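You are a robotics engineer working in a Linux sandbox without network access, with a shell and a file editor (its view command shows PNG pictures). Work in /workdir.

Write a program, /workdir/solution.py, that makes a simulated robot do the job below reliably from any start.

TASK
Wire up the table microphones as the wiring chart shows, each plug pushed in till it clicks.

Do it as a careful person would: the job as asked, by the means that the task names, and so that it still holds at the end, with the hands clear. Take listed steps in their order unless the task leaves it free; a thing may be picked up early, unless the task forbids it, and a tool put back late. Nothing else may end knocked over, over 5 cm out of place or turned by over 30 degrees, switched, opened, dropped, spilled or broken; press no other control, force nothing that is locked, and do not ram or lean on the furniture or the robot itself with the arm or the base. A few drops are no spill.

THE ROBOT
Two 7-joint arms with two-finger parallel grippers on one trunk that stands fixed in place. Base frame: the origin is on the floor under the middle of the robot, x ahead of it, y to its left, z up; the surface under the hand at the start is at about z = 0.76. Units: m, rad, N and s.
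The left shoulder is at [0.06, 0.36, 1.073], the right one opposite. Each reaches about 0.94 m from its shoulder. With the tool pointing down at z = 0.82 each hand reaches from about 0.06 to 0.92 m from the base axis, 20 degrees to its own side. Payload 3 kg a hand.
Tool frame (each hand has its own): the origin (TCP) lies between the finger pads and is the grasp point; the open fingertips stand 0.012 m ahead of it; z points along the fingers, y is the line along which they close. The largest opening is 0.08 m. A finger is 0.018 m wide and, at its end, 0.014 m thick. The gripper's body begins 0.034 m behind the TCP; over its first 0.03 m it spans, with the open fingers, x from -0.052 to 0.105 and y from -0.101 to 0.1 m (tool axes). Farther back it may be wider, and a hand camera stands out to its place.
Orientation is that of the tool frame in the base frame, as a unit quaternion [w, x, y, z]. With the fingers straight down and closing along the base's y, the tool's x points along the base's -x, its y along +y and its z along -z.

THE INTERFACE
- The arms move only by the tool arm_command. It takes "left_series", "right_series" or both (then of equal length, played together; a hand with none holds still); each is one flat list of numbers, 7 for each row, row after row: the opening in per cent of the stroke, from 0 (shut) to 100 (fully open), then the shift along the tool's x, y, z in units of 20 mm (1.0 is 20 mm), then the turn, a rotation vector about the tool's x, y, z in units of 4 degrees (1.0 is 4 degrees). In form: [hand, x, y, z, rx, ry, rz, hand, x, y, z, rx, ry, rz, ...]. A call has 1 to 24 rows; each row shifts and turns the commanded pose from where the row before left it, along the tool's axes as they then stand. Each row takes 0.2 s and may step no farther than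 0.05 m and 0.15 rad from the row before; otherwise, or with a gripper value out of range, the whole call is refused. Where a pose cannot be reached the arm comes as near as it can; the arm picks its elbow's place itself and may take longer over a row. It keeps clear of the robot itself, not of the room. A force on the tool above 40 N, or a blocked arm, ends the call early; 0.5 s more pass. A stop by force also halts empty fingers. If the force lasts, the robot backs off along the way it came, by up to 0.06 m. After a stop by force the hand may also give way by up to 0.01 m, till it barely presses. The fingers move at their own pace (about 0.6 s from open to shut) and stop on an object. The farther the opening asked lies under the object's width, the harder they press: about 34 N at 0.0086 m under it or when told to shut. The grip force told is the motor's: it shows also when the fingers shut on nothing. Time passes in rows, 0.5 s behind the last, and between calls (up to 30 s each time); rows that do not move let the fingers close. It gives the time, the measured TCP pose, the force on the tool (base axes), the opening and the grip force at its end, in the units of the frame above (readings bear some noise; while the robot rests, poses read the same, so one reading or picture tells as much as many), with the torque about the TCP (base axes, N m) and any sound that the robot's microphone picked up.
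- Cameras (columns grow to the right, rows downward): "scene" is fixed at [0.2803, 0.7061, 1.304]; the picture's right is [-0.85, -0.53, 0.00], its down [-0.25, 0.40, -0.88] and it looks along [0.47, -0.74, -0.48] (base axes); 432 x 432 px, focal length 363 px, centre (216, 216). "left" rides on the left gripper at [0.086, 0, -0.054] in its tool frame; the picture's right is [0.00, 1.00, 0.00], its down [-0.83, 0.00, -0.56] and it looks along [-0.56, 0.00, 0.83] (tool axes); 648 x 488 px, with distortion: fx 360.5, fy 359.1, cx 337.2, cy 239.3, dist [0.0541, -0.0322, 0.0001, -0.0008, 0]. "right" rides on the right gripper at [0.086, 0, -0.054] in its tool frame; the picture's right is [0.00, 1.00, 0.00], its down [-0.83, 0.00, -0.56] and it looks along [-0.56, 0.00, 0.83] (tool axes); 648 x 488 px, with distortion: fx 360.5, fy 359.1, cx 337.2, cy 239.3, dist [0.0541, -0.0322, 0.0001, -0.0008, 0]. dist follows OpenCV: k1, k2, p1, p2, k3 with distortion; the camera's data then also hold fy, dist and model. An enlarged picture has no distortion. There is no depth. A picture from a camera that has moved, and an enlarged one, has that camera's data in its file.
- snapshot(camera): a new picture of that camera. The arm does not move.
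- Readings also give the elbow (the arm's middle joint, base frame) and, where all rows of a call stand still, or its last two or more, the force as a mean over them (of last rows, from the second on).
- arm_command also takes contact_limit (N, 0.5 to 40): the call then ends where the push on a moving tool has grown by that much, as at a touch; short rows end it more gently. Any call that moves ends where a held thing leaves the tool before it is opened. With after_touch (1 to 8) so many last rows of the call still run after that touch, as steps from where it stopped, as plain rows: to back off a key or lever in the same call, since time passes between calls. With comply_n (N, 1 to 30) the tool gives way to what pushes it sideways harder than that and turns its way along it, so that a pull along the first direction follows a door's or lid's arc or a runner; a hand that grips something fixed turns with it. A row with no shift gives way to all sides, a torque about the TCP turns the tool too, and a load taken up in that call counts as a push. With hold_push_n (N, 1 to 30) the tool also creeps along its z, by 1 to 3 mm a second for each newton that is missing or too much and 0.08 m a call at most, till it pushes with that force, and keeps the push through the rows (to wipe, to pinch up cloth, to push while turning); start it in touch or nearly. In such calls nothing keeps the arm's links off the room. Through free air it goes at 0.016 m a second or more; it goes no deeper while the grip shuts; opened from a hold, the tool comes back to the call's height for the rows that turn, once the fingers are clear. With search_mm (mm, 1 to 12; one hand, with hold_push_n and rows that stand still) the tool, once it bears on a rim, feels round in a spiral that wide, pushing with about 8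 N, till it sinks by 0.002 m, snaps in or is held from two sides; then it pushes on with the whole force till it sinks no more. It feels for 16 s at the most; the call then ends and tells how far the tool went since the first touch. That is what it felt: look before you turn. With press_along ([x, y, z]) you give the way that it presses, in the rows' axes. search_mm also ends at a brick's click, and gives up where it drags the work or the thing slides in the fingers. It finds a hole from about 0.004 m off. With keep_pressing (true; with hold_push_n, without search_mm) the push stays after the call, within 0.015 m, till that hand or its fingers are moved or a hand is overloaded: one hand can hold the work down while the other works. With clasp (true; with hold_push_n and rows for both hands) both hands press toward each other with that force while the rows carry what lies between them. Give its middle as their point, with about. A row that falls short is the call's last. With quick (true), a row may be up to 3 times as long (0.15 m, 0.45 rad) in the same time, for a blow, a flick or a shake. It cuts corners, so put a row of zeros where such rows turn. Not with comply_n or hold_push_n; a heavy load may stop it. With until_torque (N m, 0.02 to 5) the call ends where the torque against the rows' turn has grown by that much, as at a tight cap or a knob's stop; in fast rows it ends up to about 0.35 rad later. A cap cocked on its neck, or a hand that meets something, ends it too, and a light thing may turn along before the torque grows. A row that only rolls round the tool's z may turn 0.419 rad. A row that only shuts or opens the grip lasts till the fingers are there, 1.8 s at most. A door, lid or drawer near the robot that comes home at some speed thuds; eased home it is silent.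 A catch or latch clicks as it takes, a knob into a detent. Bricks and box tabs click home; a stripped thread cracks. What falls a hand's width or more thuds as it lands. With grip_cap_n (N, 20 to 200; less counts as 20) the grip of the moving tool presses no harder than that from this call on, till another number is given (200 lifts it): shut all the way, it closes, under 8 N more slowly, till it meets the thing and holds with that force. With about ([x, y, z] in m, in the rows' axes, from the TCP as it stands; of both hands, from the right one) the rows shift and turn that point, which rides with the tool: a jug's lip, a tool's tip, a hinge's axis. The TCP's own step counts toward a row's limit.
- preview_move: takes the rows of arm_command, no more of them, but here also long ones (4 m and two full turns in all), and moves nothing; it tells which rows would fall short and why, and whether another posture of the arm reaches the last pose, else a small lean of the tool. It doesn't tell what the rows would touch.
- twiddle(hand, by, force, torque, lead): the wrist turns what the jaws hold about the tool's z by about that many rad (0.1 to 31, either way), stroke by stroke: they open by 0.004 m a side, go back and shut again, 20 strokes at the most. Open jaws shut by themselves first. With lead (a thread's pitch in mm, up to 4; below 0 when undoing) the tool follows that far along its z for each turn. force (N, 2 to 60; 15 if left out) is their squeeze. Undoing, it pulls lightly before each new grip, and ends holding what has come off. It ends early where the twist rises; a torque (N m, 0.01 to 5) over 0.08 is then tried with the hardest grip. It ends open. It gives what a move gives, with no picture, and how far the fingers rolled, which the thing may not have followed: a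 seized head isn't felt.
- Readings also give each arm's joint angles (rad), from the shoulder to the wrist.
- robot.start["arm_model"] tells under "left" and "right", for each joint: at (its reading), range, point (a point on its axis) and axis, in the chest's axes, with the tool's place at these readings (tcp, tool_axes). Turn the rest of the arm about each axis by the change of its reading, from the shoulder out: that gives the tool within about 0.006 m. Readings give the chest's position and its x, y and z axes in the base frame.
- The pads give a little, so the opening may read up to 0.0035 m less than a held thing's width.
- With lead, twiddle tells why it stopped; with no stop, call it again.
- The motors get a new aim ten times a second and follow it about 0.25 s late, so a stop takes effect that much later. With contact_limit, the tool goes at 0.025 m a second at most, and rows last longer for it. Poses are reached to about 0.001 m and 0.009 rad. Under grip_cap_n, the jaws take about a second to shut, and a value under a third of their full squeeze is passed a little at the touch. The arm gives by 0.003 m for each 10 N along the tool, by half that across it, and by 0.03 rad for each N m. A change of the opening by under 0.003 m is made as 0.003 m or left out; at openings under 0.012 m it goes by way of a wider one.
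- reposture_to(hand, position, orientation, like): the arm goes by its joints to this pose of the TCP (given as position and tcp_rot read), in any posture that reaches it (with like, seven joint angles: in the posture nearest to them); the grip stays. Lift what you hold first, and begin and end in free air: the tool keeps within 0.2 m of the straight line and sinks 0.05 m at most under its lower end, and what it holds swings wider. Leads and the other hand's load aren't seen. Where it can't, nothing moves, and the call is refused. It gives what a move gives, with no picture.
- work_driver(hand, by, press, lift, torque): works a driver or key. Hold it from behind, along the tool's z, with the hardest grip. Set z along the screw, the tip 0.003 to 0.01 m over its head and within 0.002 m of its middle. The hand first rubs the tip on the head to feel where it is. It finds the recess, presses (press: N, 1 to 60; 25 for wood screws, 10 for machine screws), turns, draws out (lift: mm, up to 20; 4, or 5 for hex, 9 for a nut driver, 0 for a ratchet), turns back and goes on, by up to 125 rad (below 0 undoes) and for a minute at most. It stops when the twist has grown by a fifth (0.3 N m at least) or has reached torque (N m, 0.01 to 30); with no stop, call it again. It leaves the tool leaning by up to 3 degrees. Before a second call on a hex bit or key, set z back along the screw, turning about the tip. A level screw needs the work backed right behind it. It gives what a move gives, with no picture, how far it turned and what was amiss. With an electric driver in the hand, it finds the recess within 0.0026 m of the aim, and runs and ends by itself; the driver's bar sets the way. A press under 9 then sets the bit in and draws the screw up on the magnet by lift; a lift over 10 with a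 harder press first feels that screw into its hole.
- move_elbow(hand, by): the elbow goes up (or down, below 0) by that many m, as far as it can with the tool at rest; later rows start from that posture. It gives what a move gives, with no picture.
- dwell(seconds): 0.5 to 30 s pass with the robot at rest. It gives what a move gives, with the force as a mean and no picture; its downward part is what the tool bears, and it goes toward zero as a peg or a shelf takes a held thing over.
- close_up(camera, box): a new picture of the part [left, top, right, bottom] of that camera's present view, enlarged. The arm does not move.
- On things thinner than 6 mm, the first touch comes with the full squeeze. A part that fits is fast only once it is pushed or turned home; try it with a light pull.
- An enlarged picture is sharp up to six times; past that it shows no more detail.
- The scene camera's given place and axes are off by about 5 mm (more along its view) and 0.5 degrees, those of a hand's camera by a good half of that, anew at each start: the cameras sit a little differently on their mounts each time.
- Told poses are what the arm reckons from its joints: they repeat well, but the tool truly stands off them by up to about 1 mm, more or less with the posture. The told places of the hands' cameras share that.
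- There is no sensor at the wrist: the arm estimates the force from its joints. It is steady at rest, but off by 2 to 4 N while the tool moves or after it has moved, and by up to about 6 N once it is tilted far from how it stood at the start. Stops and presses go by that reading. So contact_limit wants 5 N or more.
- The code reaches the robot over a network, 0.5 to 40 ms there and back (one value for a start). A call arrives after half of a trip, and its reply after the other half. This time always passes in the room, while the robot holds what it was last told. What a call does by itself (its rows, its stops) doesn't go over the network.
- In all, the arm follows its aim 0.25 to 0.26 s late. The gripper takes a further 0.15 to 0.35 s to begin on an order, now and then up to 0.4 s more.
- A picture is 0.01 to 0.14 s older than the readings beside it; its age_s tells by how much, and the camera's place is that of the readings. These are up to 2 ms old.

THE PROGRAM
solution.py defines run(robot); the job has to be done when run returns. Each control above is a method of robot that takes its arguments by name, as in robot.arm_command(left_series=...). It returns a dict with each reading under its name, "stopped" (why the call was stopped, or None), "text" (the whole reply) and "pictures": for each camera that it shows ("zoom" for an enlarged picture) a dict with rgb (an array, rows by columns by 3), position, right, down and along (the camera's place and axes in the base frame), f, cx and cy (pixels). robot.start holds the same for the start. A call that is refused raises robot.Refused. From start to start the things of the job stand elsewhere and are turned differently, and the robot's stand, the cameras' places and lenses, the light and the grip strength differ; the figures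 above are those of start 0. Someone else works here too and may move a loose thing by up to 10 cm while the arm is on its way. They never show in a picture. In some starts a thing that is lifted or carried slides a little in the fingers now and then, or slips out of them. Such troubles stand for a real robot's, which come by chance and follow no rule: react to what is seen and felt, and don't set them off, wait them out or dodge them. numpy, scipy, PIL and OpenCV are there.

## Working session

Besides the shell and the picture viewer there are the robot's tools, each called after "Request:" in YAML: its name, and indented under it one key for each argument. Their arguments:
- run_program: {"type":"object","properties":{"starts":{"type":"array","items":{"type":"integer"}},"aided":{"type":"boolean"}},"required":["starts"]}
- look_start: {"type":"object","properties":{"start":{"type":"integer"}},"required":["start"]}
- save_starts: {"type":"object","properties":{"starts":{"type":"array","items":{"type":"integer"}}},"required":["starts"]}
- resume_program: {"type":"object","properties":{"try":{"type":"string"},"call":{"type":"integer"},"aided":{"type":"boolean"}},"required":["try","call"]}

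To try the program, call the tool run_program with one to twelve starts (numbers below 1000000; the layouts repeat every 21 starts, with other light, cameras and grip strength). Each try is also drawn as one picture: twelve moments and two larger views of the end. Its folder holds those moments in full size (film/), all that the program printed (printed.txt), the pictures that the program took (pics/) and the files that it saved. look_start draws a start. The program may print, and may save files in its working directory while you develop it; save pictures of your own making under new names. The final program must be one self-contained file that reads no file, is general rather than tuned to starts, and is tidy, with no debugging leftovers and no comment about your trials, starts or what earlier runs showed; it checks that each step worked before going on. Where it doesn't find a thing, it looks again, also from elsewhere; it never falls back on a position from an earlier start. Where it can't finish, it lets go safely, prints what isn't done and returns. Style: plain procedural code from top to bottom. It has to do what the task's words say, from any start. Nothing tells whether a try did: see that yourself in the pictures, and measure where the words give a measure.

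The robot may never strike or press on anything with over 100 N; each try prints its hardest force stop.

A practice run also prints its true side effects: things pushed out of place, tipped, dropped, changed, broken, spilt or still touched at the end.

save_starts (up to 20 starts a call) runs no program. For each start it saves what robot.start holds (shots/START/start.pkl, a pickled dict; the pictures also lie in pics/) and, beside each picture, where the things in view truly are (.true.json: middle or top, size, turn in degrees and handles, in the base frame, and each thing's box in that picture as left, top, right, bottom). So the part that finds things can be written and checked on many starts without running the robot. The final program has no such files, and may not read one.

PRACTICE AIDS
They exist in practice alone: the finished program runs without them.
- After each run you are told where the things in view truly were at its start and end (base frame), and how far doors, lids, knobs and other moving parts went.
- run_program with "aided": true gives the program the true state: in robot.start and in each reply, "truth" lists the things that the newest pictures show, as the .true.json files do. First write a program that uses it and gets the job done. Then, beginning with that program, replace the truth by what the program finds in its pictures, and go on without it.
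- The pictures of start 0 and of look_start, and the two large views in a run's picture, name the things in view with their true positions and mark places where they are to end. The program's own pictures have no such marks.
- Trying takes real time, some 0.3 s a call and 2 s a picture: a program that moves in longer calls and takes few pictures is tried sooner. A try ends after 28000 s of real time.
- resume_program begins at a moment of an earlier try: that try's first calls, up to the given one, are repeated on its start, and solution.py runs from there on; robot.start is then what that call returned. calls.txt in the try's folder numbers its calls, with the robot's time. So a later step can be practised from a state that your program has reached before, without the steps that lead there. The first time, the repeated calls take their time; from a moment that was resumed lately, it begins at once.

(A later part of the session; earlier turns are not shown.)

Request:
run_program:
  starts: [111,115,101,74,75,77,79,108]

```text
start 111: the program ran to its end; ended at 1517 s after 1214 calls; force stops 1, the hardest at 83 N; side effects: none; picture: runs/047_start111/film.png
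truly, at the start (base frame, m): red audio lead middle [0.62, 0.067, 0.763]; red audio plug middle [0.597, 0.231, 0.766], turned 7.0 degrees; red audio plug middle [0.644, -0.096, 0.766], turned -172.0 degrees; white usb lead middle [0.637, 0.179, 0.765]; white usb plug middle [0.666, 0.338, 0.767], turned -19.0 degrees; white usb plug middle [0.635, 0.017, 0.766], turned -177.0 degrees; blue network lead middle [0.644, 0.25, 0.763]; blue network plug middle [0.608, 0.411, 0.766], turned 9.0 degrees; blue network plug middle [0.68, 0.09, 0.766], turned -169.0 degrees; blue network lead middle [0.669, -0.216, 0.763]; blue network plug middle [0.696, -0.054, 0.766], turned -11.0 degrees; blue network plug middle [0.647, -0.379, 0.766], turned 174.0 degrees; blue network lead middle [0.622, -0.334, 0.763]; blue network plug middle [0.649, -0.172, 0.766], turned -10.0 degrees; blue network plug middle [0.595, -0.496, 0.766], turned 170.0 degrees; blue network lead middle [0.724, -0.332, 0.763]
truly, at the end (base frame, m): red audio lead middle [0.681, 0.315, 0.806]; red audio plug middle [0.765, 0.286, 0.84], turned -100.0 degrees; red audio plug middle [0.773, 0.337, 0.784], turned -100.0 degrees; white usb lead middle [0.744, 0.282, 0.8]; white usb plug middle [0.756, 0.243, 0.784], turned -98.0 degrees; blue network lead middle [0.707, 0.16, 0.797]; blue network plug middle [0.743, 0.16, 0.784], turned -101.0 degrees; blue network plug middle [0.773, 0.073, 0.784], turned -90.0 degrees; blue network lead middle [0.686, -0.04, 0.772]; blue network plug middle [0.774, 0.008, 0.784], turned -90.0 degrees; blue network plug middle [0.774, -0.094, 0.784], turned -85.0 degrees; blue network lead middle [0.68, -0.344, 0.774]; blue network plug middle [0.778, -0.312, 0.784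], turned -90.0 degrees; blue network plug middle [0.758, -0.406, 0.785], turned -99.0 degrees; blue network lead middle [0.687, -0.202, 0.773]; blue network plug middle [0.776, -0.158, 0.784], turned -88.0 degrees
Not plugged in till it clicked: call box USB, control REC

start 115: the program ran to its end; ended at 812 s after 625 calls; force stops 1, the hardest at 45 N; side effects: none; picture: runs/047_start115/film.png
truly, at the start (base frame, m): red audio lead middle [0.703, 0.222, 0.763]; red audio plug middle [0.668, 0.383, 0.766], turned 12.0 degrees; red audio plug middle [0.737, 0.061, 0.766], turned -168.0 degrees; white usb lead middle [0.63, 0.201, 0.763]; white usb plug middle [0.631, 0.363, 0.766], turned -1.0 degrees; white usb plug middle [0.628, 0.038, 0.766], turned 179.0 degrees; blue network lead middle [0.729, 0.028, 0.763]; blue network plug middle [0.694, 0.189, 0.766], turned 12.0 degrees; blue network plug middle [0.764, -0.133, 0.766], turned -168.0 degrees; blue network lead middle [0.651, -0.243, 0.763]; blue network plug middle [0.681, -0.081, 0.766], turned -11.0 degrees; blue network plug middle [0.621, -0.405, 0.766], turned 169.0 degrees; blue network lead middle [0.692, -0.245, 0.763]; blue network plug middle [0.722, -0.084, 0.766], turned -11.0 degrees; blue network plug middle [0.662, -0.407, 0.766], turned 169.0 degrees; blue network lead middle [0.728, -0.377, 0.763]
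truly, at the end (base frame, m): red audio lead middle [0.676, 0.251, 0.803]; red audio plug middle [0.766, 0.236, 0.84], turned -87.0 degrees; red audio plug middle [0.763, 0.288, 0.784], turned -88.0 degrees; white usb lead middle [0.68, 0.159, 0.803]; white usb plug middle [0.767, 0.147, 0.84], turned -89.0 degrees; white usb plug middle [0.765, 0.192, 0.784], turned -87.0 degrees; blue network lead middle [0.692, 0.051, 0.773]; blue network plug middle [0.77, 0.108, 0.784], turned -89.0 degrees; blue network plug middle [0.788, 0.016, 0.784], turned -89.0 degrees; blue network lead middle [0.713, -0.098, 0.773]; blue network plug middle [0.79, -0.047, 0.784], turned -91.0 degrees; blue network plug middle [0.812, -0.146, 0.784], turned -84.0 degrees; blue network lead middle [0.702, -0.398, 0.774]; blue network plug middle [0.774, -0.357, 0.784], turned -97.0 degrees; blue network plug middle [0.805, -0.453, 0.784], turned -97.0 degrees; blue network lead middle [0.711, -0.236, 0.773]
All leads are plugged in.

start 101: the program ran to its end; ended at 2070 s after 1605 calls; force stops 7, the hardest at 52 N; side effects: none; picture: runs/047_start101/film.png
truly, at the start (base frame, m): red audio lead middle [0.582, 0.177, 0.764]; red audio plug middle [0.572, 0.339, 0.767], turned 10.0 degrees; red audio plug middle [0.578, 0.013, 0.766], turned -177.0 degrees; white usb lead middle [0.601, 0.295, 0.764]; white usb plug middle [0.61, 0.455, 0.766], turned -7.0 degrees; white usb plug middle [0.643, 0.146, 0.767], turned -147.0 degrees; blue network lead middle [0.718, 0.165, 0.763]; blue network plug middle [0.687, 0.326, 0.766], turned 11.0 degrees; blue network plug middle [0.749, 0.003, 0.766], turned -169.0 degrees; blue network lead middle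 [0.585, -0.268, 0.763]; blue network plug middle [0.577, -0.103, 0.766], turned 3.0 degrees; blue network plug middle [0.593, -0.432, 0.766], turned -177.0 degrees; blue network lead middle [0.66, -0.185, 0.763]; blue network plug middle [0.651, -0.021, 0.766], turned 3.0 degrees; blue network plug middle [0.668, -0.35, 0.766], turned -177.0 degrees; blue network lead middle [0.721, -0.307, 0.763]
truly, at the end (base frame, m): red audio lead middle [0.649, 0.327, 0.803]; red audio plug middle [0.739, 0.324, 0.84], turned -80.0 degrees; red audio plug middle [0.73, 0.375, 0.784], turned -79.0 degrees; white usb lead middle [0.662, 0.28, 0.78]; white usb plug middle [0.745, 0.281, 0.784], turned -80.0 degrees; white usb plug middle [0.742, 0.267, 0.767], turned 56.0 degrees; blue network lead middle [0.688, 0.14, 0.773]; blue network plug middle [0.762, 0.199, 0.784], turned -81.0 degrees; blue network plug middle [0.788, 0.12, 0.784], turned -87.0 degrees; blue network lead middle [0.69, -0.139, 0.773]; blue network plug middle [0.771, -0.096, 0.784], turned -96.0 degrees; blue network plug middle [0.783, -0.196, 0.784], turned -91.0 degrees; blue network lead middle [0.694, 0.023, 0.773]; blue network plug middle [0.788, 0.058, 0.784], turned -92.0 degrees; blue network plug middle [0.776, -0.033, 0.784], turned -92.0 degrees; blue network lead middle [0.695, -0.302, 0.773]
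Not plugged in till it clicked: call box USB

start 74: the program ran to its end; ended at 1162 s after 874 calls; force stops 1, the hardest at 40 N; side effects: none; picture: runs/047_start74/film.png
truly, at the start (base frame, m): red audio lead middle [0.593, 0.236, 0.763]; red audio plug middle [0.59, 0.401, 0.766], turned 1.0 degrees; red audio plug middle [0.596, 0.071, 0.766], turned -179.0 degrees; white usb lead middle [0.639, 0.237, 0.763]; white usb plug middle [0.638, 0.399, 0.766], turned 0.0 degrees; white usb plug middle [0.64, 0.074, 0.766], turned -180.0 degrees; blue network lead middle [0.696, 0.143, 0.763]; blue network plug middle [0.687, 0.307, 0.766], turned 3.0 degrees; blue network plug middle [0.704, -0.021, 0.766], turned -177.0 degrees; blue network lead middle [0.603, -0.208, 0.763]; blue network plug middle [0.608, -0.043, 0.766], turned -1.0 degrees; blue network plug middle [0.599, -0.372, 0.766], turned 179.0 degrees; blue network lead middle [0.65, -0.177, 0.763]; blue network plug middle [0.659, -0.012, 0.766], turned -3.0 degrees; blue network plug middle [0.64, -0.341, 0.766], turned 177.0 degrees; blue network lead middle [0.725, -0.303, 0.763]
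truly, at the end (base frame, m): red audio lead middle [0.663, 0.32, 0.802]; red audio plug middle [0.738, 0.38, 0.784], turned -72.0 degrees; red audio plug middle [0.754, 0.33, 0.84], turned -72.0 degrees; white usb lead middle [0.699, 0.225, 0.81]; white usb plug middle [0.779, 0.245, 0.84], turned -72.0 degrees; white usb plug middle [0.764, 0.287, 0.783], turned -70.0 degrees; blue network lead middle [0.706, 0.143, 0.773]; blue network plug middle [0.792, 0.209, 0.784], turned -75.0 degrees; blue network plug middle [0.795, 0.113, 0.784], turned -85.0 degrees; blue network lead middle [0.713, -0.287, 0.773]; blue network plug middle [0.788, -0.253, 0.784], turned -91.0 degrees; blue network plug middle [0.815, -0.341, 0.784], turned -110.0 degrees; blue network lead middle [0.725, 0.043, 0.773]; blue network plug middle [0.796, -0.028, 0.784], turned -94.0 degrees; blue network plug middle [0.797, 0.051, 0.784], turned -90.0 degrees; blue network lead middle [0.702, -0.133, 0.773]
All leads are plugged in.

start 75: the program ran to its end; ended at 1068 s after 830 calls; force stops 4, the hardest at 44 N; side effects: none; picture: runs/047_start75/film.png
truly, at the start (base frame, m): red audio lead middle [0.622, 0.243, 0.763]; red audio plug middle [0.649, 0.405, 0.766], turned -21.0 degrees; red audio plug middle [0.621, 0.078, 0.766], turned 177.0 degrees; white usb lead middle [0.656, 0.179, 0.763]; white usb plug middle [0.665, 0.342, 0.766], turned -5.0 degrees; white usb plug middle [0.655, 0.017, 0.766], turned -180.0 degrees; blue network lead middle [0.726, 0.277, 0.763]; blue network plug middle [0.698, 0.439, 0.766], turned 10.0 degrees; blue network plug middle [0.754, 0.115, 0.766], turned -170.0 degrees; blue network lead middle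 [0.599, -0.274, 0.763]; blue network plug middle [0.613, -0.11, 0.766], turned -5.0 degrees; blue network plug middle [0.584, -0.438, 0.766], turned 175.0 degrees; blue network lead middle [0.724, -0.146, 0.763]; blue network plug middle [0.698, 0.015, 0.766], turned 4.0 degrees; blue network plug middle [0.757, -0.306, 0.766], turned -170.0 degrees; blue network lead middle [0.72, -0.22, 0.764]
truly, at the end (base frame, m): red audio lead middle [0.678, 0.342, 0.802]; red audio plug middle [0.769, 0.339, 0.84], turned -80.0 degrees; red audio plug middle [0.759, 0.39, 0.784], turned -79.0 degrees; white usb lead middle [0.693, 0.257, 0.802]; white usb plug middle [0.781, 0.251, 0.84], turned -82.0 degrees; white usb plug middle [0.774, 0.295, 0.784], turned -79.0 degrees; blue network lead middle [0.709, 0.151, 0.773]; blue network plug middle [0.791, 0.213, 0.784], turned -81.0 degrees; blue network plug middle [0.804, 0.116, 0.784], turned -89.0 degrees; blue network lead middle [0.735, -0.295, 0.773]; blue network plug middle [0.829, -0.259, 0.784], turned -96.0 degrees; blue network plug middle [0.815, -0.352, 0.784], turned -88.0 degrees; blue network lead middle [0.74, -0.173, 0.775]; blue network plug middle [0.832, -0.196, 0.784], turned -91.0 degrees; blue network plug middle [0.797, -0.1, 0.784], turned -88.0 degrees; blue network lead middle [0.711, 0.017, 0.773]
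All leads are plugged in.

start 77: the program ran to its end; ended at 930 s after 722 calls; force stops 5, the hardest at 40 N; side effects: none; picture: runs/047_start77/film.png
truly, at the start (base frame, m): red audio lead middle [0.634, 0.023, 0.763]; red audio plug middle [0.599, 0.185, 0.766], turned 12.0 degrees; red audio plug middle [0.669, -0.138, 0.766], turned -168.0 degrees; white usb lead middle [0.757, 0.248, 0.763]; white usb plug middle [0.743, 0.41, 0.766], turned 5.0 degrees; white usb plug middle [0.77, 0.086, 0.766], turned -175.0 degrees; blue network lead middle [0.722, 0.008, 0.763]; blue network plug middle [0.713, 0.172, 0.766], turned 3.0 degrees; blue network plug middle [0.73, -0.156, 0.766], turned -177.0 degrees; blue network lead middle [0.629, -0.285, 0.763]; blue network plug middle [0.63, -0.12, 0.766], turned 0.0 degrees; blue network plug middle [0.629, -0.449, 0.766], turned 180.0 degrees; blue network lead middle [0.689, -0.388, 0.765]; blue network plug middle [0.736, -0.231, 0.766], turned -17.0 degrees; blue network plug middle [0.649, -0.548, 0.766], turned 167.0 degrees; blue network lead middle [0.685, -0.377, 0.763]
truly, at the end (base frame, m): red audio lead middle [0.709, 0.257, 0.803]; red audio plug middle [0.798, 0.242, 0.84], turned -88.0 degrees; red audio plug middle [0.796, 0.293, 0.784], turned -88.0 degrees; white usb lead middle [0.713, 0.165, 0.804]; white usb plug middle [0.8, 0.153, 0.84], turned -88.0 degrees; white usb plug middle [0.798, 0.198, 0.784], turned -86.0 degrees; blue network lead middle [0.714, 0.06, 0.773]; blue network plug middle [0.803, 0.114, 0.784], turned -89.0 degrees; blue network plug middle [0.801, 0.018, 0.784], turned -89.0 degrees; blue network lead middle [0.743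, -0.06, 0.774]; blue network plug middle [0.802, -0.147, 0.784], turned -93.0 degrees; blue network plug middle [0.8, -0.045, 0.784], turned -93.0 degrees; blue network lead middle [0.7, -0.384, 0.773]; blue network plug middle [0.814, -0.363, 0.784], turned -91.0 degrees; blue network plug middle [0.754, -0.443, 0.784], turned -90.0 degrees; blue network lead middle [0.718, -0.253, 0.773]
All leads are plugged in.

start 79: the program ran to its end; ended at 1353 s after 1006 calls; force stops 2, the hardest at 40 N; side effects: none; picture: runs/047_start79/film.png
truly, at the start (base frame, m): red audio lead middle [0.672, 0.164, 0.763]; red audio plug middle [0.666, 0.329, 0.766], turned 3.0 degrees; red audio plug middle [0.676, -0.001, 0.766], turned -179.0 degrees; white usb lead middle [0.705, 0.244, 0.763]; white usb plug middle [0.656, 0.399, 0.766], turned 15.0 degrees; white usb plug middle [0.76, 0.091, 0.766], turned -163.0 degrees; blue network lead middle [0.709, 0.201, 0.765]; blue network plug middle [0.703, 0.364, 0.766], turned 6.0 degrees; blue network plug middle [0.711, 0.037, 0.766], turned -176.0 degrees; blue network lead middle [0.599, -0.262, 0.763]; blue network plug middle [0.601, -0.097, 0.766], turned -1.0 degrees; blue network plug middle [0.597, -0.426, 0.766], turned 179.0 degrees; blue network lead middle [0.748, -0.212, 0.764]; blue network plug middle [0.778, -0.05, 0.766], turned -8.0 degrees; blue network plug middle [0.709, -0.372, 0.767], turned 166.0 degrees; blue network lead middle [0.722, -0.308, 0.763]
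truly, at the end (base frame, m): red audio lead middle [0.66, 0.352, 0.803]; red audio plug middle [0.75, 0.34, 0.84], turned -86.0 degrees; red audio plug middle [0.746, 0.392, 0.784], turned -86.0 degrees; white usb lead middle [0.667, 0.26, 0.802]; white usb plug middle [0.751, 0.297, 0.784], turned -86.0 degrees; white usb plug middle [0.755, 0.251, 0.84], turned -86.0 degrees; blue network lead middle [0.689, 0.15, 0.773]; blue network plug middle [0.76, 0.212, 0.784], turned -86.0 degrees; blue network plug middle [0.792, 0.115, 0.784], turned -88.0 degrees; blue network lead middle [0.713, 0.006, 0.773]; blue network plug middle [0.793, 0.051, 0.784], turned -89.0 degrees; blue network plug middle [0.81, -0.038, 0.784], turned -87.0 degrees; blue network lead middle [0.712, -0.147, 0.773]; blue network plug middle [0.811, -0.101, 0.784], turned -92.0 degrees; blue network plug middle [0.786, -0.203, 0.784], turned -82.0 degrees; blue network lead middle [0.715, -0.306, 0.773]
All leads are plugged in.

start 108: the program ran to its end; ended at 921 s after 728 calls; force stops 5, the hardest at 42 N; side effects: none; picture: runs/047_start108/film.png
truly, at the start (base frame, m): red audio lead middle [0.662, 0.104, 0.763]; red audio plug middle [0.657, 0.269, 0.766], turned 2.0 degrees; red audio plug middle [0.666, -0.061, 0.766], turned -178.0 degrees; white usb lead middle [0.739, 0.126, 0.763]; white usb plug middle [0.75, 0.288, 0.766], turned -4.0 degrees; white usb plug middle [0.728, -0.036, 0.766], turned 176.0 degrees; blue network lead middle [0.686, 0.173, 0.763]; blue network plug middle [0.685, 0.337, 0.766], turned 0.0 degrees; blue network plug middle [0.686, 0.008, 0.766], turned -180.0 degrees; blue network lead middle [0.591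, -0.42, 0.763]; blue network plug middle [0.591, -0.255, 0.766], turned 0.0 degrees; blue network plug middle [0.591, -0.584, 0.766], turned 180.0 degrees; blue network lead middle [0.636, -0.406, 0.763]; blue network plug middle [0.645, -0.242, 0.766], turned -3.0 degrees; blue network plug middle [0.626, -0.57, 0.766], turned 177.0 degrees; blue network lead middle [0.689, -0.344, 0.763]
truly, at the end (base frame, m): red audio lead middle [0.737, 0.214, 0.803]; red audio plug middle [0.82, 0.176, 0.84], turned -102.0 degrees; red audio plug middle [0.83, 0.227, 0.784], turned -102.0 degrees; white usb lead middle [0.718, 0.128, 0.804]; white usb plug middle [0.798, 0.091, 0.84], turned -107.0 degrees; white usb plug middle [0.808, 0.134, 0.784], turned -102.0 degrees; blue network lead middle [0.706, 0.012, 0.773]; blue network plug middle [0.792, 0.051, 0.784], turned -103.0 degrees; blue network plug middle [0.796, -0.034, 0.784], turned -88.0 degrees; blue network lead middle [0.693, -0.445, 0.773]; blue network plug middle [0.784, -0.408, 0.784], turned -96.0 degrees; blue network plug middle [0.776, -0.508, 0.784], turned -93.0 degrees; blue network lead middle [0.711, -0.286, 0.773]; blue network plug middle [0.808, -0.249, 0.784], turned -89.0 degrees; blue network plug middle [0.788, -0.346, 0.784], turned -92.0 degrees; blue network lead middle [0.712, -0.14, 0.773]
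All leads are plugged in.
```

```bash
cd /workdir && cat src/a_base.py src/e_moves.py
```

```text
"""Wires up the table microphones.

Headings are in degrees about the vertical (0 is straight ahead).  A hand's tilt is how far its
fingers lean toward its heading; its camera is on the side that it leans away from.
"""
from collections import namedtuple
from itertools import product

import cv2
import numpy as np
from scipy import ndimage
from scipy.optimize import least_squares
from scipy.spatial.distance import cdist
from scipy.spatial.transform import Rotation

TABLE_Z, TABLE_EDGE_X = 0.760, 0.545
UP = np.array([0.0, 0.0, 1.0])
SIDE = {'left': 1, 'right': -1}
SHOULDER = {'left': np.array([0.06, 0.36, 1.073]), 'right': np.array([0.06, -0.36, 1.073])}

state = {}


# ---------------------------------------------------------------- geometry

def ahead(heading):
    a = np.radians(heading)
    return np.array([np.cos(a), np.sin(a), 0.0])


def leftward(heading):
    return ahead(heading + 90)


def wrap(angle):
    return (angle + 180) % 360 - 180


def heading_of(vector):
    return np.degrees(np.arctan2(vector[1], vector[0]))


def at_height(point, z):
    return np.array([point[0], point[1], z])


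def tool_axes(heading, tilt, roll=0.0):
    return Rotation.from_euler('ZXY', [heading, roll, 180 - tilt], degrees=True).as_matrix()


def level_axes(heading):
    return np.column_stack([ahead(heading), leftward(heading), UP])


# ---------------------------------------------------------------- the arms

def call(name, **arguments):
    reply = getattr(state['robot'], name)(**arguments)
    state['now'] = {**state['now'], **reply}
    state['clicked'] |= any(line.startswith('heard') and 'snap' in line for line in reply['text'].split('\n'))
    return reply


def tool_pose(hand):
    w, x, y, z = state['now'][hand + '_tcp_rot']
    return np.array(state['now'][hand + '_position'], float), Rotation.from_quat([x, y, z, w]).as_matrix()


def wrist_middle(hand, point):
    return heading_of(point - SHOULDER[hand]) - 44 * SIDE[hand]


def wrist_heading(hand, point, heading):
    """The heading, give or take whole turns, that lies nearest the middle of the wrist's range."""
    return wrist_middle(hand, point) + wrap(heading - wrist_middle(hand, point))


def reaches(hand, point, heading, tilt, roll=0.0):
    pointing = tool_axes(heading, tilt, roll)[:, 2]
    wrist = point - 0.207 * pointing - SHOULDER[hand]
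    stretch = np.hypot(wrist @ pointing, np.linalg.norm(np.cross(wrist, pointing)) - 0.088)
    return stretch < 0.695 and abs(wrap(heading - wrist_middle(hand, point))) < 158


def stance(hand):
    """Place, heading, tilt and roll of a hand."""
    point, axes = tool_pose(hand)
    heading = heading_of(axes[:, 1]) - 90
    heading = state['heading'][hand] + wrap(heading - state['heading'][hand])
    tilt = np.arctan2(axes[:, 2] @ ahead(heading), -axes[:, 0] @ ahead(heading))
    return point, heading, np.degrees(tilt), np.degrees(np.arcsin(axes[2, 1]))


def row_between(opening, begin, end):
    axes = tool_axes(*begin[1:])
    turn = Rotation.from_matrix(axes.T @ tool_axes(*end[1:])).as_rotvec(degrees=True)
    return [min(opening / 0.0008, 100), *(axes.T @ (end[0] - begin[0]) / 0.02), *(turn / 4)]


def between(begin, end, share):
    return tuple(a + (b - a) * share for a, b in zip(begin, end))


def play(hand, rows, **options):
    for first in range(0, len(rows), 22):
        series = [float(value) for row in rows[first:first + 22] for value in row]
        reply = call('arm_command', **{hand + '_series': series}, **options)
        state['heading'][hand] = stance(hand)[1]
        if reply['stopped']:
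            dbg('   stopped', hand, reply['stopped'][:150], stance(hand))
            break
    return reply


def go(hand, stances, step=0.045, **options):
    """Moves a hand through stances, slowly where it goes down among things; with no roll given, the fingertips are level."""
    way = [stance(hand)]
    for end in stances:
        begin, end = way[-1], (*end, 0.0)[:4]
        turn = np.linalg.norm(np.subtract(end[1:], begin[1:]))
        sinking = min(begin[0][2], TRAVEL_Z) - end[0][2]
        count = max(1, int(np.ceil(max(np.linalg.norm(end[0] - begin[0]) / step, sinking / 0.018, turn / 7.5))))
        way += [between(begin, end, (k + 1) / count) for k in range(count)]
    return play(hand, [row_between(state['opening'][hand], *ends) for ends in zip(way, way[1:])], **options)


def shift(hand, by, step=0.02, **options):
    point, *angles = stance(hand)
    return go(hand, [(point + by, *angles)], step, **options)


def settle(hand, point, *angles):
    """Corrects the hand till it stands as asked; tells whether it came near."""
    for _ in range(3):
        if np.linalg.norm(stance(hand)[0] - point) > 0.0004:
            go(hand, [(point, *angles)], 0.015)
    return np.linalg.norm(stance(hand)[0] - point) < 0.002


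def set_fingers(hand, opening):
    state['opening'][hand] = min(opening, 0.08)
    return play(hand, [[state['opening'][hand] / 0.0008, 0, 0, 0, 0, 0, 0]])


def force_on(hand):
    return np.array(state['now'][hand + '_force'], float)


def start(robot):
    state.update(robot=robot, now=dict(robot.start), heading={hand: 0.0 for hand in SIDE}, working=None,
                 opening={hand: 0.08 for hand in SIDE}, mount={hand: CAMERA_MOUNT for hand in SIDE},
                 wired=[], latched={}, failed=[], tipped=1, snags=0, clicked=False, held=None)
    state['first view'] = {hand: make_view(hand, robot.start['pictures'][hand]) for hand in SIDE}


# ---------------------------------------------------------------- moving and looking

TRAVEL_Z, OVER_LOOPS_Z, CARRY_Z = 0.90, 0.882, 0.82
PLAIN_POSTURE = [0.0, -0.5, 0.0, 2.7, 0.0, 0.95, 0.0]
# Points on a hand in its tool frame: fingers, body, the nose on its front and the camera behind.
HAND_OUTLINE = np.array(
    [(x, y, z) for x in (-0.009, 0.009) for y, z in ((-0.045, -0.025), (-0.028, 0.012), (0, 0.012), (0.028, 0.012), (0.045, -0.025))]
    + [(x, y, z) for y in np.linspace(-0.101, 0.101, 15) for x, z in (
        (-0.03, -0.07), (-0.017, -0.034), (-0.006, -0.034), (0.006, -0.034), (0.017, -0.034), (0.0215, -0.046), (0.026, -0.058), (0.03, -0.07))]
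    + [(-0.052, y, -0.046) for y in (-0.01, 0.01)]
    + [(x, y, z) for y in (-0.02, 0, 0.02) for x, z in ((0.08, -0.034), (0.105, -0.064), (0.06, -0.06))])
# Where along the table each hand stops to look at the units.
UNIT_STATIONS = {'right': (-0.52, -0.25), 'left': (0.0, 0.26)}
# How far to each side of the row's middle a plug may be laid.
TABLE_SPAN = {'left': 0.73, 'right': -0.68}


def hand_room(point, *angles):
    """The least distance between a hand in this stance and the obstacles; below 0 where they overlap."""
    outline = point + HAND_OUTLINE @ tool_axes(*angles).T
    middles, axes, halves = state['obstacles']
    outside = np.abs((outline - middles[:, None]) @ axes) - halves[:, None]
    return (np.linalg.norm(np.maximum(outside, 0), axis=-1) + np.minimum(outside.max(-1), 0)).min()


def way_room(stances):
    return min(hand_room(*between(*ends, share)) for ends in zip(stances, stances[1:]) for share in np.linspace(0, 1, 16))


def note_obstacles():
    state['obstacles'] = [np.array(column) for column in zip(*obstacles())]


def table_end(hand):
    return np.mean([unit['first place'][1] for unit in state['units'].values()]) + TABLE_SPAN[hand]


def withdraw(hand, **options):
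    """Lifts a hand straight up, its fingers as they are, till it is over all cords."""
    return shift(hand, max(TRAVEL_Z - stance(hand)[0][2], 0.01) * UP, 0.025, **options)


def travel(hand, point, heading, tilt, roll=0.0):
    """Takes an empty hand to a stance, over the top of whatever is between; tells whether it met nothing."""
    if state['working'] not in (None, hand):
        park(state['working'])
    state['working'] = hand
    here = stance(hand)
    there = (point, wrist_heading(hand, point, heading), tilt, roll)
    level = max(TRAVEL_Z, min(here[0][2], point[2]))
    stances = [there]
    if here[0][2] < level - 0.005:
        stances.insert(0, (at_height(here[0], level), *here[1:]))
    if point[2] < level - 0.005:
        stances.insert(-1, (at_height(point, level), *there[1:]))
    if not go(hand, stances)['stopped']:
        return True
    state['snags'] += 1
    set_fingers(hand, 0.012)
    withdraw(hand, contact_limit=12)
    return False


def wound_up(hand):
    return abs(state['now'][hand + '_joint angles'][2]) > 0.7


def park(hand):
    """Takes a hand out of the way, and unwinds its arm if the joints have crept round."""
    state['working'] = None
    travel(hand, np.array([0.40, 0.38 * SIDE[hand], 1.0]), 0, 0)
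    state['working'] = None
    if wound_up(hand):
        dbg('  UNWIND', hand, state['now'][hand + '_joint angles'])
        try:
            call('reposture_to', hand=hand, position=state['now'][hand + '_position'],
                 orientation=state['now'][hand + '_tcp_rot'], like=PLAIN_POSTURE)
        except state['robot'].Refused as refusal:
            print('The arm stays as it is:', refusal)


def survey_units():
    """Finds all units; where one is missed, looks again from other places."""
    views = []
    park('left')
    for x, z, aside in ((0.62, 0.925, 0.0), (0.58, 0.95, 0.10), (0.65, 0.91, -0.10)):
        for hand, stops in UNIT_STATIONS.items():
            seen = []
            for y in stops:
                travel(hand, np.array([x, y + aside, z]), 0, 22)
                seen.append(look(hand))
            calibrate(hand, seen + [state['first view'][hand]])
            views += seen
        state['units'] = find_units(views)
        if state['units']:
            for unit in state['units'].values():
                fit_unit(unit, views)
                unit['first place'] = unit['place']
            note_obstacles()
            for view in views: dbg_keep(view, 'unit')
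            return True
    return False


def scan_table(hands, aside=0.0):
    """Maps the table in front of these hands."""
    views = []
    for hand in sorted(hands, key=lambda hand: hand != state['working']):
        state['opening'][hand] = 0.08
        last = table_end(hand) - 0.17 * SIDE[hand]
        stops = sorted(np.linspace(0, last, 1 + int(np.ceil(abs(last) / 0.205))), reverse=True)
        for y in stops if stance(hand)[0][1] > np.mean(stops) else stops[::-1]:
            travel(hand, np.array([0.655, y + aside * SIDE[hand], 1.0]), 0, -18)
            view = look(hand)
            dbg_keep(view, 'over')
            views.append(mark_colours(view))
        if wound_up(hand):
            park(hand)
            state['working'] = hand
    state['table'] = map_table(views)


def measure_socket(hand, socket):
    """Looks at a socket from close by and moves its unit to what is seen; tells whether it was found."""
    unit = unit_of(socket)
    for back, aside in ((0.05, 0.0), (0.07, 0.02), (0.06, -0.03), (0.05, 0.04)):
        if aside < 0:
            travel(hand, np.array([0.60, socket_place(unit, socket)[1], 0.94]), 0, 22)
            follow_unit(look(hand), socket)
        travel(hand, socket_place(unit, socket) + level_axes(unit['heading']) @ [-back, aside, 0.07], unit['heading'], 20)
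        view = look(hand)
        dbg_keep(view, 'socket')
        ray = plate_ray(view, unit, socket, 0.022)
        if ray is not None:
            was = dict(unit)
            for _ in range(2):
                mouth = view['origin'] + ray * (unit['sockets'][socket][2] - view['origin'][2]) / ray[2]
                unit['place'] = unit['place'] + mouth - socket_place(unit, socket)
                unit['heading'] = face_heading(view, unit)
                unit['place'] = unit['place'] + mouth - socket_place(unit, socket)
                finer = plate_ray(view, unit, socket, 0.004)
                ray = ray if finer is None else finer
            note_obstacles()
            dbg('  socket', socket, hand, 'moved', 1000 * (mouth - socket_place(was, socket))[:2], 'turned', unit['heading'] - was['heading'])
            return True
    return False


def check_sockets():
    """Looks along the units, and strikes the sockets that show empty off the wired ones."""
    for hand in sorted(SIDE, key=lambda hand: hand != state['working']):
        for y in UNIT_STATIONS[hand][::-1]:
            travel(hand, np.array([0.62, y, 0.925]), 0, 22)
            view = look(hand)
            dbg_keep(view, 'end')
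            for socket in state['wired'][:]:
                if abs(plug_in(socket)['place'][1] - y) < 0.2 and plate_ray(view, unit_of(socket), socket) is not None:
                    dbg('EMPTY', socket)
                    state['wired'].remove(socket)
    note_obstacles()
```

```bash
cd /workdir && cat src/f_plug.py
```

```text
# ---------------------------------------------------------------- handling a plug

# A grip: the hand's tilt, its roll and its turn against the plug, how far behind the body's middle it
# takes the plug, how far the fingertips stay over the table, and how much it is disliked.
Grip = namedtuple('Grip', 'tilt roll turn back lift dislike')
UPRIGHT_GRIPS = [Grip(20, 0, 0, 0.005, 0.0055, 0.0), Grip(10, 0, 0, 0.004, 0.0055, 0.4)]
LOW_GRIPS = [Grip(30, 0, 0, 0.011, 0.004, 0.6), Grip(30, 0, 0, 0.015, 0.002, 1.2)]
# A rolled hand reaches nearer to a seat, and a turned one spares the wrist; they only serve to move a plug.
MOVING_GRIPS = UPRIGHT_GRIPS + [Grip(10, 0, 180, 0.002, 0.0055, 0.8)] + [
    Grip(10, roll, turn, 0.003, 0.006, 1.0 + turn / 400) for roll in (10, -10) for turn in (0, 180)]
# Where a plug is tried at its socket: how far left of and above the place that was seen.
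TRIES = [(0, 0), (0, -0.001), (0, 0.001), (0.001, 0), (-0.001, 0), (0, -0.0023), (0, 0.0023)]
FINGERTIP_EDGE = np.array([-0.009, 0.0, 0.012])
# In a squeeze: how far beside the plug's axis the fingers are, and how far the seat's top is over the lower one.
SQUEEZE_ASIDE, SQUEEZE_RISE = 0.0138, TABLE_Z + SEAT_SIZE[2] - LOW_Z - 0.001


def grip_stance(plug, grip):
    heading, tilt = plug['heading'] + grip.turn, np.radians(grip.tilt)
    rise = grip.lift + 0.012 * np.cos(tilt) + 0.009 * np.sin(tilt) - BODY_HEIGHT / 2
    return plug['place'] + tool_axes(heading, 0, grip.roll) @ [grip.back, 0, -rise], heading, grip.tilt, grip.roll


def holding_stance(held, plug):
    """Where the hand stands when the plug that it holds lies like this one."""
    heading = plug['heading'] + held['turn']
    point = plug['place'] - tool_axes(heading, held['tilt']) @ held['middle']
    return point, wrist_heading(held['hand'], point, heading), held['tilt'], 0.0


def still_holds(held):
    return state['now'][held['hand'] + '_opening'] > held['width'] - 0.003


def let_go(hand, colour):
    set_fingers(hand, BODY_WIDTH[colour] + 0.012)
    state['held'] = None
    withdraw(hand)


def roll_over(hand):
    """Turns a plug that was taken on its narrow side, as low as the hand can, so that it falls flat when let go."""
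    point, heading, *_ = stance(hand)
    state['tipped'] *= -1
    angles = heading, 10, 56 * state['tipped'] * np.sign(ahead(heading)[1])
    high = at_height(point, TABLE_Z + 0.012 - (HAND_OUTLINE @ tool_axes(*angles)[2]).min())
    while way_room([(high, heading, 10, 0), (high, *angles)]) < 0.01:
        high[0] -= 0.01
    go(hand, [(high, heading, 10, 0), (high, *angles)], 0.02)
    set_fingers(hand, 0.024)
    go(hand, [(at_height(high, TRAVEL_Z), heading, 10)])


def reach_for(hand, plug, grip):
    """Brings the open fingers down on both sides of a plug; gives the plug as seen from close by, or None."""
    for _ in range(3):
        # The gap beside the plug is too narrow for a neighbour's cord to get in.
        state['opening'][hand] = BODY_WIDTH[plug['colour']] + 0.0045 + 0.0002 * abs(grip.roll)
        point, *angles = grip_stance(plug, grip)
        if not travel(hand, point + 0.05 * UP, *angles):
            break
        view = look(hand)
        dbg_keep(view, 'hover')
        seen = fit_plug(view, plug, (0.011, 0.011, 0, 14, 0))
        dbg('  hover', hand, plug['colour'], 'fit', seen['fit'], 1000 * (seen['place'] - plug['place'])[:2], seen['heading'] - plug['heading'])
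        point, heading, *angles = grip_stance(seen, grip)
        plug, angles = seen, (wrist_heading(hand, point, heading), *angles)
        if seen['fit'] < 0.27 or hand_room(point, *angles) < 0:
            break
        go(hand, [(point + 0.02 * UP, *angles)], 0.02)
        go(hand, [(point, *angles)], 0.005, contact_limit=9)
        if stance(hand)[0][2] < point[2] + 0.002 and settle(hand, point, *angles):
            return seen
        dbg('  landed', 1000 * (stance(hand)[0] - point)[2])
        # A finger has come down on a neighbour: opening the hand slides that aside.
        shift(hand, -0.0015 * UP)
        set_fingers(hand, state['opening'][hand] + 0.04)
        withdraw(hand)
    return None


def pick_up(hand, plug, grip):
    """Takes a plug off the table; gives how it sits in the hand, or None."""
    colour, seen = plug['colour'], reach_for(hand, plug, grip)
    if seen:
        set_fingers(hand, 0.0)
        point, axes = tool_pose(hand)
        held = {'hand': hand, 'colour': colour, 'middle': (seen['place'] - point) @ axes * [1, 0, 1],
                'tilt': stance(hand)[2], 'turn': grip.turn, 'width': state['now'][hand + '_opening']}
        dbg('  gripped', held['width'], 1000 * held['middle'], stance(hand), force_on(hand))
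        if -0.0024 < held['width'] - BODY_WIDTH[colour] < 0.0015:
            state['held'] = held
            shift(hand, (CARRY_Z - point[2]) * UP)
            if still_holds(held):
                return held
        elif abs(held['width'] - BODY_HEIGHT) < 0.002:
            dbg('  ROLL OVER')
            roll_over(hand)
            return None
        let_go(hand, colour)
    state['failed'].append((plug['place'], grip))
    return None


def carry(held, plug):
    """Takes the held plug to this place, round or over whatever is between; tells whether it arrived."""
    hand = held['hand']
    here, there = stance(hand), holding_stance(held, plug)
    lowest = OVER_LOOPS_Z if any(plug_in(socket)['place'][2] > LOW_Z for socket in state['wired']) else CARRY_Z
    toward = (there[0] - here[0]) / np.linalg.norm(there[0] - here[0])
    ways = []
    for level, back in ((lowest, 0), (lowest, 0.02), (lowest, 0.05), (OVER_LOOPS_Z, 0), (TRAVEL_Z, 0)):
        # A high lift goes aslant, so as not to draw the cord taut.
        lifted = (at_height(here[0] + 0.4 * (level - CARRY_Z) * toward, max(level, here[0][2])), *here[1:])
        over = (at_height(there[0], max(level, there[0][2])), *there[1:])
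        turned = [((lifted[0] + over[0]) / 2 - [back, 0, 0], *there[1:])] if back else []
        ways.append([here, lifted, *turned, over, there])
    need = min(0.008, hand_room(*here) - 0.001, hand_room(*there) - 0.001)
    way = next((way for way in ways if way_room(way) >= need), ways[-1])
    dbg('  carry way', [w is way for w in ways].index(True), way_room(way))
    return not go(hand, way[1:], 0.025)['stopped'] and still_holds(held)


def lay_down(held):
    """Lowers the held plug onto the table where it is, or nearer to the robot where there is no room, and lets go."""
    hand = held['hand']
    point, *angles = stance(hand)
    low = at_height(point, PLUG_Z + 0.0012 - (tool_axes(*angles) @ held['middle'])[2])
    while hand_room(low, *angles) < 0.003:
        low[0] -= 0.01
    if still_holds(held):
        go(hand, [(at_height(low, point[2]), *angles), (at_height(low, min(point[2], low[2] + 0.02)), *angles)], 0.02)
        go(hand, [(low, *angles)], 0.005, contact_limit=8)
    let_go(hand, held['colour'])


def depth_in(held, socket):
    """How far the held plug's tip is past a socket's mouth."""
    point, axes = tool_pose(held['hand'])
    touching = plug_in(socket, TIP_LENGTH[held['colour']])
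    return (point + axes @ held['middle'] - touching['place']) @ ahead(touching['heading'])


def ease_off(hand, inward):
    """Takes the push off a hand, whose arm has given under it."""
    shift(hand, 0.0002 * min(force_on(hand) @ inward, 0) * inward)


def start_plug(held, socket):
    """Feels the held plug's tip into a socket; tells whether it went in.  If not, it is laid down in front."""
    hand, length, axes = held['hand'], TIP_LENGTH[held['colour']], level_axes(unit_of(socket)['heading'])
    inward, rim = axes[:, 0], -0.0025 if socket in STACK_SOCKETS else -0.0005
    state['clicked'] = False
    if carry(held, plug_in(socket, length + 0.011)):
        dbg_look(hand, 'before')
        for left, up in TRIES:
            before = plug_in(socket, length + 0.004)
            before['place'] += axes @ [0, left, up]
            if not (still_holds(held) and settle(hand, *holding_stance(held, before))):
                break
            shift(hand, (0.004 + length) * inward, 0.001, contact_limit=7)
            depth = depth_in(held, socket)
            dbg('   touch', 1000 * depth, 1000 * left, 1000 * up, np.round(force_on(hand) @ axes, 1), state['clicked'])
            if state['clicked'] or depth > rim + 0.0022:
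                unit_of(socket)['place'] = unit_of(socket)['place'] + left * axes[:, 1]
                return True
            rim = max(rim, depth)
            shift(hand, -(depth + 0.005) * inward, 0.003)
        shift(hand, -0.03 * inward, 0.005)
    dbg('  LAY DOWN')
    lay_down(held)
    return False


def push_on(hand, inward, unloaded, force, free_way):
    """Pushes in short steps till a click, this force, or the end of the way; tells whether it met anything."""
    begin, push, allowed_for, met, limit = stance(hand)[0], 0.0, 0.0, False, free_way
    # A tilted hand gives way upward under a push, which would cock the plug in its socket.
    rise = 0.000075 * np.sin(np.radians(2 * stance(hand)[2]))
    for _ in range(16):
        gone = (stance(hand)[0] - begin) @ inward
        if push > 8 and not met:
            met, limit = True, gone + 0.0065
        if state['clicked'] or push > force or gone >= limit:
            break
        stopped = shift(hand, 0.002 * inward - rise * (push - allowed_for) * UP)['stopped']
        allowed_for, push = push, unloaded - force_on(hand) @ inward
        dbg('     push', 1000 * (stance(hand)[0] - begin) @ inward, push, state['clicked'])
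        if stopped:
            break
    return met


def work_in(hand, axes, unloaded):
    """Pushes harder and harder on a plug's shoulders while leading its tail round, which frees a cocked plug."""
    begin, inward, aside = stance(hand)[0], axes[:, 0], np.zeros(3)
    for step in range(12):
        if state['clicked'] or (stance(hand)[0] - begin) @ inward > 0.006:
            break
        missing = 14 + 0.7 * step - (unloaded - force_on(hand) @ inward)
        before, aside = aside, axes @ [0, 0.002 * np.sin(step * np.pi / 2), 0.0007 + 0.002 * np.cos(step * np.pi / 2)]
        shift(hand, aside - before + np.clip(missing / 5000, -0.001, 0.0015) * inward)
        dbg('     push', 1000 * (stance(hand)[0] - begin) @ inward, unloaded - force_on(hand) @ inward, state['clicked'])
    shift(hand, -aside)


def tap(hand, inward):
    """Draws the fingers back and brings them forward briskly; the lagging arm goes about half as far as it is told."""
    shift(hand, -0.014 * inward, 0.004)
    point, *angles = stance(hand)
    way = [(point + reach * inward, *angles) for reach in (0, 0.047, 0.002, 0.008)]
    play(hand, [row_between(state['opening'][hand], *ends) for ends in zip(way, way[1:])])


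def push_shoulders(held, socket):
    """Lets go of a plug in the stack, so that it can set itself straight, and pushes on its shoulders.

    Where the stack slides away from that, the plug gets a tap, which the stack's own mass stands against.
    """
    hand, unit, home = held['hand'], unit_of(socket), plug_in(socket)['place']
    axes, angles = level_axes(unit['heading']), (stance(hand)[1], 20, 0)
    inward, (point, tool) = axes[:, 0], tool_pose(hand)
    reach = BODY_LENGTH / 2 * inward + tool_axes(*angles) @ FINGERTIP_EDGE
    behind = at_height(point + tool @ held['middle'], home[2]) - reach - 0.006 * inward
    set_fingers(hand, held['width'] + 0.007)
    go(hand, [(behind, *angles)], 0.005)
    settle(hand, behind, *angles)
    set_fingers(hand, BOOT_WIDTH + 0.001)
    dbg('  SHOULDERS'); dbg_look(hand, 'shoulders')
    for attempt in range(4):
        unloaded = force_on(hand) @ inward
        if not push_on(hand, inward, unloaded, 8, 0.022):
            break
        if attempt == 0:
            work_in(hand, axes, unloaded)
        ease_off(hand, inward)
        shoved = np.linalg.norm(unit['place'] - unit['first place']) + (stance(hand)[0] + reach - home) @ inward
        if state['clicked'] or shoved > 0.03:
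            break
        tap(hand, inward)
        dbg('  TAP', 1000 * shoved, state['clicked'])


def push_home(held, socket):
    """Pushes a started plug home in the stack; tells whether it is in the socket."""
    hand, inward = held['hand'], ahead(unit_of(socket)['heading'])
    push_on(hand, inward, force_on(hand) @ inward, 20, TIP_LENGTH[held['colour']] + 0.004 - depth_in(held, socket))
    ease_off(hand, inward)
    if not state['clicked']:
        push_shoulders(held, socket)
    let_go(hand, held['colour'])
    return state['clicked'] or not measure_socket(hand, socket)


def leave_started(held, socket):
    """Puts a started plug deep enough into a seat to stay there, and lets go."""
    inward = ahead(unit_of(socket)['heading'])
    for _ in range(3):
        if depth_in(held, socket) < 0.0055:
            shift(held['hand'], 0.003 * inward, 0.001)
            dbg('   deeper', 1000 * depth_in(held, socket), np.round(force_on(held['hand']) @ inward, 1))
    ease_off(held['hand'], inward)
    let_go(held['hand'], held['colour'])


def squeeze_stance(plug, aside, step):
    """A hand set across a seat's face, and its opening, after so many steps of a squeeze.

    One fingertip is beside the plug's boot, the other on the seat's top.
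    """
    axes = level_axes(plug['heading'])
    low = plug['place'] + axes @ [-0.0175 + 0.0022 * step, aside, 0.001]
    high = plug['place'] + axes @ [0.0565 - 0.0016 * step, aside, 0.001 + SQUEEZE_RISE]
    angles = plug['heading'] + 90, 0, -np.degrees(np.arcsin(SQUEEZE_RISE / np.linalg.norm(high - low)))
    return ((low + high) / 2 - 0.012 * tool_axes(*angles)[:, 2], *angles), np.linalg.norm(high - low)


def see_started(hand, plug, side):
    """Looks at a plug that stands in a seat; gives it as if it stood straight and how far its tail is left of that, or None."""
    axes = level_axes(plug['heading'])
    there, state['opening'][hand] = squeeze_stance(plug, side * SQUEEZE_ASIDE, 0)
    travel(hand, there[0] + 0.045 * UP, *there[1:])
    view = look(hand)
    dbg_keep(view, 'side')
    seen = fit_plug(view, plug, (0.012, 0.007, 0, 11, 0))
    along, left, _ = (seen['place'] - plug['place']) @ axes
    lean = np.sin(np.radians(seen['heading'] - plug['heading']))
    mouth = left + (BODY_LENGTH / 2 + 0.005) * lean
    dbg('  side', hand, 'fit', seen['fit'], 1000 * along, 1000 * mouth, seen['heading'] - plug['heading'])
    if seen['fit'] < 0.29:
        return None
    return {**plug, 'place': plug['place'] + axes @ [along, mouth - np.clip(mouth, -0.0012, 0.0012), 0]}, -(BODY_LENGTH + 0.005) * lean


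def squeeze(hand, plug, side, tail, press):
    """Draws a started plug in with one finger, while the other bears on the seat's top with this force."""
    aside = side * (SQUEEZE_ASIDE + min(side * tail, 0))
    wide, _ = squeeze_stance(plug, side * (SQUEEZE_ASIDE + 0.003 + max(1.6 * side * tail, 0)), 0)
    there, _ = squeeze_stance(plug, aside, 0)
    go(hand, [(wide[0] + 0.03 * UP, *wide[1:]), (wide[0] + 0.003 * UP, *wide[1:])], 0.012)
    settle(hand, there[0] + 0.003 * UP, *there[1:])
    unloaded = force_on(hand)[2]
    shift(hand, -0.007 * UP, 0.003)
    for _ in range(5):
        missing = press - (force_on(hand)[2] - unloaded)
        if missing < 1.5:
            break
        shift(hand, -min(missing / 1800, 0.004) * UP, 0.003)
    for step in range(1, 11):
        later, opening = squeeze_stance(plug, aside, step)
        stopped = play(hand, [row_between(opening, there, later), row_between(opening, later, later)])['stopped']
        there = later
        point, axes = tool_pose(hand)
        fingertip = point + axes @ [0, state['now'][hand + '_opening'] / 2, 0.012]
        dbg('    ', step, np.round(1000 * (fingertip - plug['place']) @ level_axes(plug['heading']), 1), np.round(force_on(hand) @ level_axes(plug['heading']), 1), state['now'][hand + '_grasp_force'], 'SNAP' if state['clicked'] else '')
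        if state['clicked'] or stopped or (fingertip - plug['place']) @ ahead(plug['heading']) > -0.002:
            break
    set_fingers(hand, state['now'][hand + '_opening'] + 0.006)
    withdraw(hand)


def squeeze_home(socket):
    """Squeezes a started plug home in a seat, which would slide away from a plain push.

    Tells whether a plug is seen in the socket.
    """
    plug, inner = plug_in(socket, 0.006), -np.sign(unit_of(socket)['sockets'][socket][1])
    there, _ = squeeze_stance(plug, inner * SQUEEZE_ASIDE, 0)
    hand = min(SIDE, key=lambda hand: (not reaches(hand, *there), hand != state['working']))
    for press in (11, 14, 17, 17):
        seen = see_started(hand, plug, inner)
        if not seen:
            return False
        plug, tail = seen
        # The finger goes on the side that the plug leans to, and so sets it straight.
        outer, _ = squeeze_stance(plug, -inner * (SQUEEZE_ASIDE + 0.008), 0)
        side = -inner if inner * tail < -0.001 and hand_room(outer[0] + 0.01 * UP, *outer[1:]) > 0.003 else inner
        dbg('   squeeze', 'inner' if side == inner else 'OUTER', 1000 * tail * side)
        squeeze(hand, plug, side, tail, press)
        if state['clicked']:
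            return True
    return see_started(hand, plug, inner) is not None


def rake(hand, begin, end):
    state['failed'].append((begin, None))
    state['opening'][hand] = 0.0
    if travel(hand, begin + 0.02 * UP, 0, 20) and not shift(hand, -0.02 * UP, 0.004, contact_limit=9)['stopped']:
        shift(hand, end - begin, 0.005, contact_limit=9)
    withdraw(hand)
```

```bash
cd /workdir && python dev/lg.py '047_start111' 2>/dev/null | cut -c1-220 | grep -v -E '^\S*\s+(push|touch|deeper|[0-9]+ \[)' | head -230
```

```text
== 047_start111

[23|8|c18] CLEAR move c11 0.60,0.23,94 L20 > 0.61,0.62,91
[57|13|c40] CLEAR rake c17.8 left .65 .22 .77 .60 .24 .77
[76|17|c52] CLEAR move c5 0.66,0.35,48 L20 > 0.68,0.56,82 way1
[104|22|c74] CLEAR rake c15.5 left .64 .18 .77 .60 .15 .77
[124|26|c86] CLEAR move c7 0.60,0.10,-97 L20 > 0.61,-0.25,-89
[159|31|c109] CLEAR rake c15.8 left .66 .24 .77 .61 .24 .77
[178|35|c121] CLEAR move c5 0.64,0.34,76 L20 > 0.68,0.55,82 way1
[208|40|c143] CLEAR move c7 0.63,-0.06,-96 L20 > 0.61,-0.20,-92 |hov 0.42
[240|45|c165] LINE L30 c6 @0.64,0.12,83 |hov 0.34 STOP( the held thing left the tool; the commanded ) |LAY DOWN
[272|51|c188] LINE L30 c6 @0.68,0.14,68 t7.6 push 2:10 2:17 5:12*
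[315|58|c221] S1 IN L30b c2 @0.62,-0.11,-88 t6.9 |side62 0,-0.5,-1 sq5:-7/-12.3*
[379|67|c267] rake c6.7 right .69 -.12 .77 .64 -.10 .77
[401|72|c281] S1 OUT R20 c2 @0.64,-0.04,96 t7.1 |side76 -1,0.2,4 sq6:-6/13.5*
[459|81|c325] S2 IN R20 c2 @0.65,-0.24,-86 t7.0 |side85 0,0.6,-2 sq6:-6/-12.8*
[520|90|c371] CLEAR move c2 0.59,-0.50,-98 R20 > 0.75,-0.67,-74
[552|96|c395] rake c10.4 right .73 -.24 .77 .64 -.24 .77
[576|101|c409] S2 OUT R20 c5 @0.65,-0.16,84 t5.3>6.7 |side105 -1,-0.1,6 sq7:-4/12.6*
[641|110|c459] S3 IN R20 c2 @0.70,-0.41,-68 |sock -2,0,3 t6.7 |side114 -0,0.7,-0 sq7:-5/-13.8*
[704|119|c508] S3 OUT R20 c1 @0.66,-0.36,107 t7.6 |side123 -0,-0.4,0 sq6:-7/14.9*
[765|128|c554] rake c5.2 right .70 -.50 .77 .65 -.51 .77
[784|133|c568] S4 IN R20 c0 @0.66,-0.57,-86 t5.2>5.6 |side137 -1,-0.7,2 sq8:-2/-14.0*
[842|141|c615] move c17 0.69,0.39,104 L10t > 0.64,0.42,109
[868|146|c638] USB L30 c13 @0.64,0.42,104 way4 t2.8 push 2:11 4:11 5:15*
[909|153|c672] move c17 0.72,0.03,-43 L10r > 0.68,0.45,86 |hov 0.41 way3
[938|158|c693] NONE
[954|167|c712] NONE
[976|176|c731] rake c7.0 left .71 .44 .77 .66 .46 .77
[995|180|c743] NONE
[1013|189|c762] NONE
[1034|198|c781] call box USB L20 c11 @0.72,0.51,66 |hov 0.00
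[1051|204|c793] NONE
[1071|213|c812] NONE
[1091|222|c831] rake c12.4 left .67 .46 .77 .72 .44 .77
[1112|226|c843] NONE
[1131|235|c862] NONE
[1150|244|c881] rake c13.5 left .71 .46 .77 .66 .47 .77
[1170|248|c893] NONE
[1189|257|c912] NONE
[1208|266|c931] rake c14.5 left .68 .48 .77 .73 .46 .77
[1228|270|c943] NONE
[1246|279|c962] NONE
[1260|283|c971] REC L30 c4 @0.60,0.28,-98 t8.2 push 5:18 6:18 8:18 |SHOULDERS push 2:14 2:20 4:16 |TAP 8.3 False push 13:3 15:6 16:8 STOP( the force on the tool passed its limit at 83) |TAP 20.8 False push 2:4 5:3 5:9
[1345|295|c1061] recorder IN L20 c0 @0.61,0.58,87 |sock 23,3,-10 t3.7 push 4:12 5:16 8:14*
[1396|307|c1107] NONE
[1413|316|c1126] NONE
[1433|325|c1145] NONE
[1458|333|c1163] NONE
[1476|342|c1182] NONE
[1495|351|c1201] NONE |END ['call box USB', 'control REC']
```

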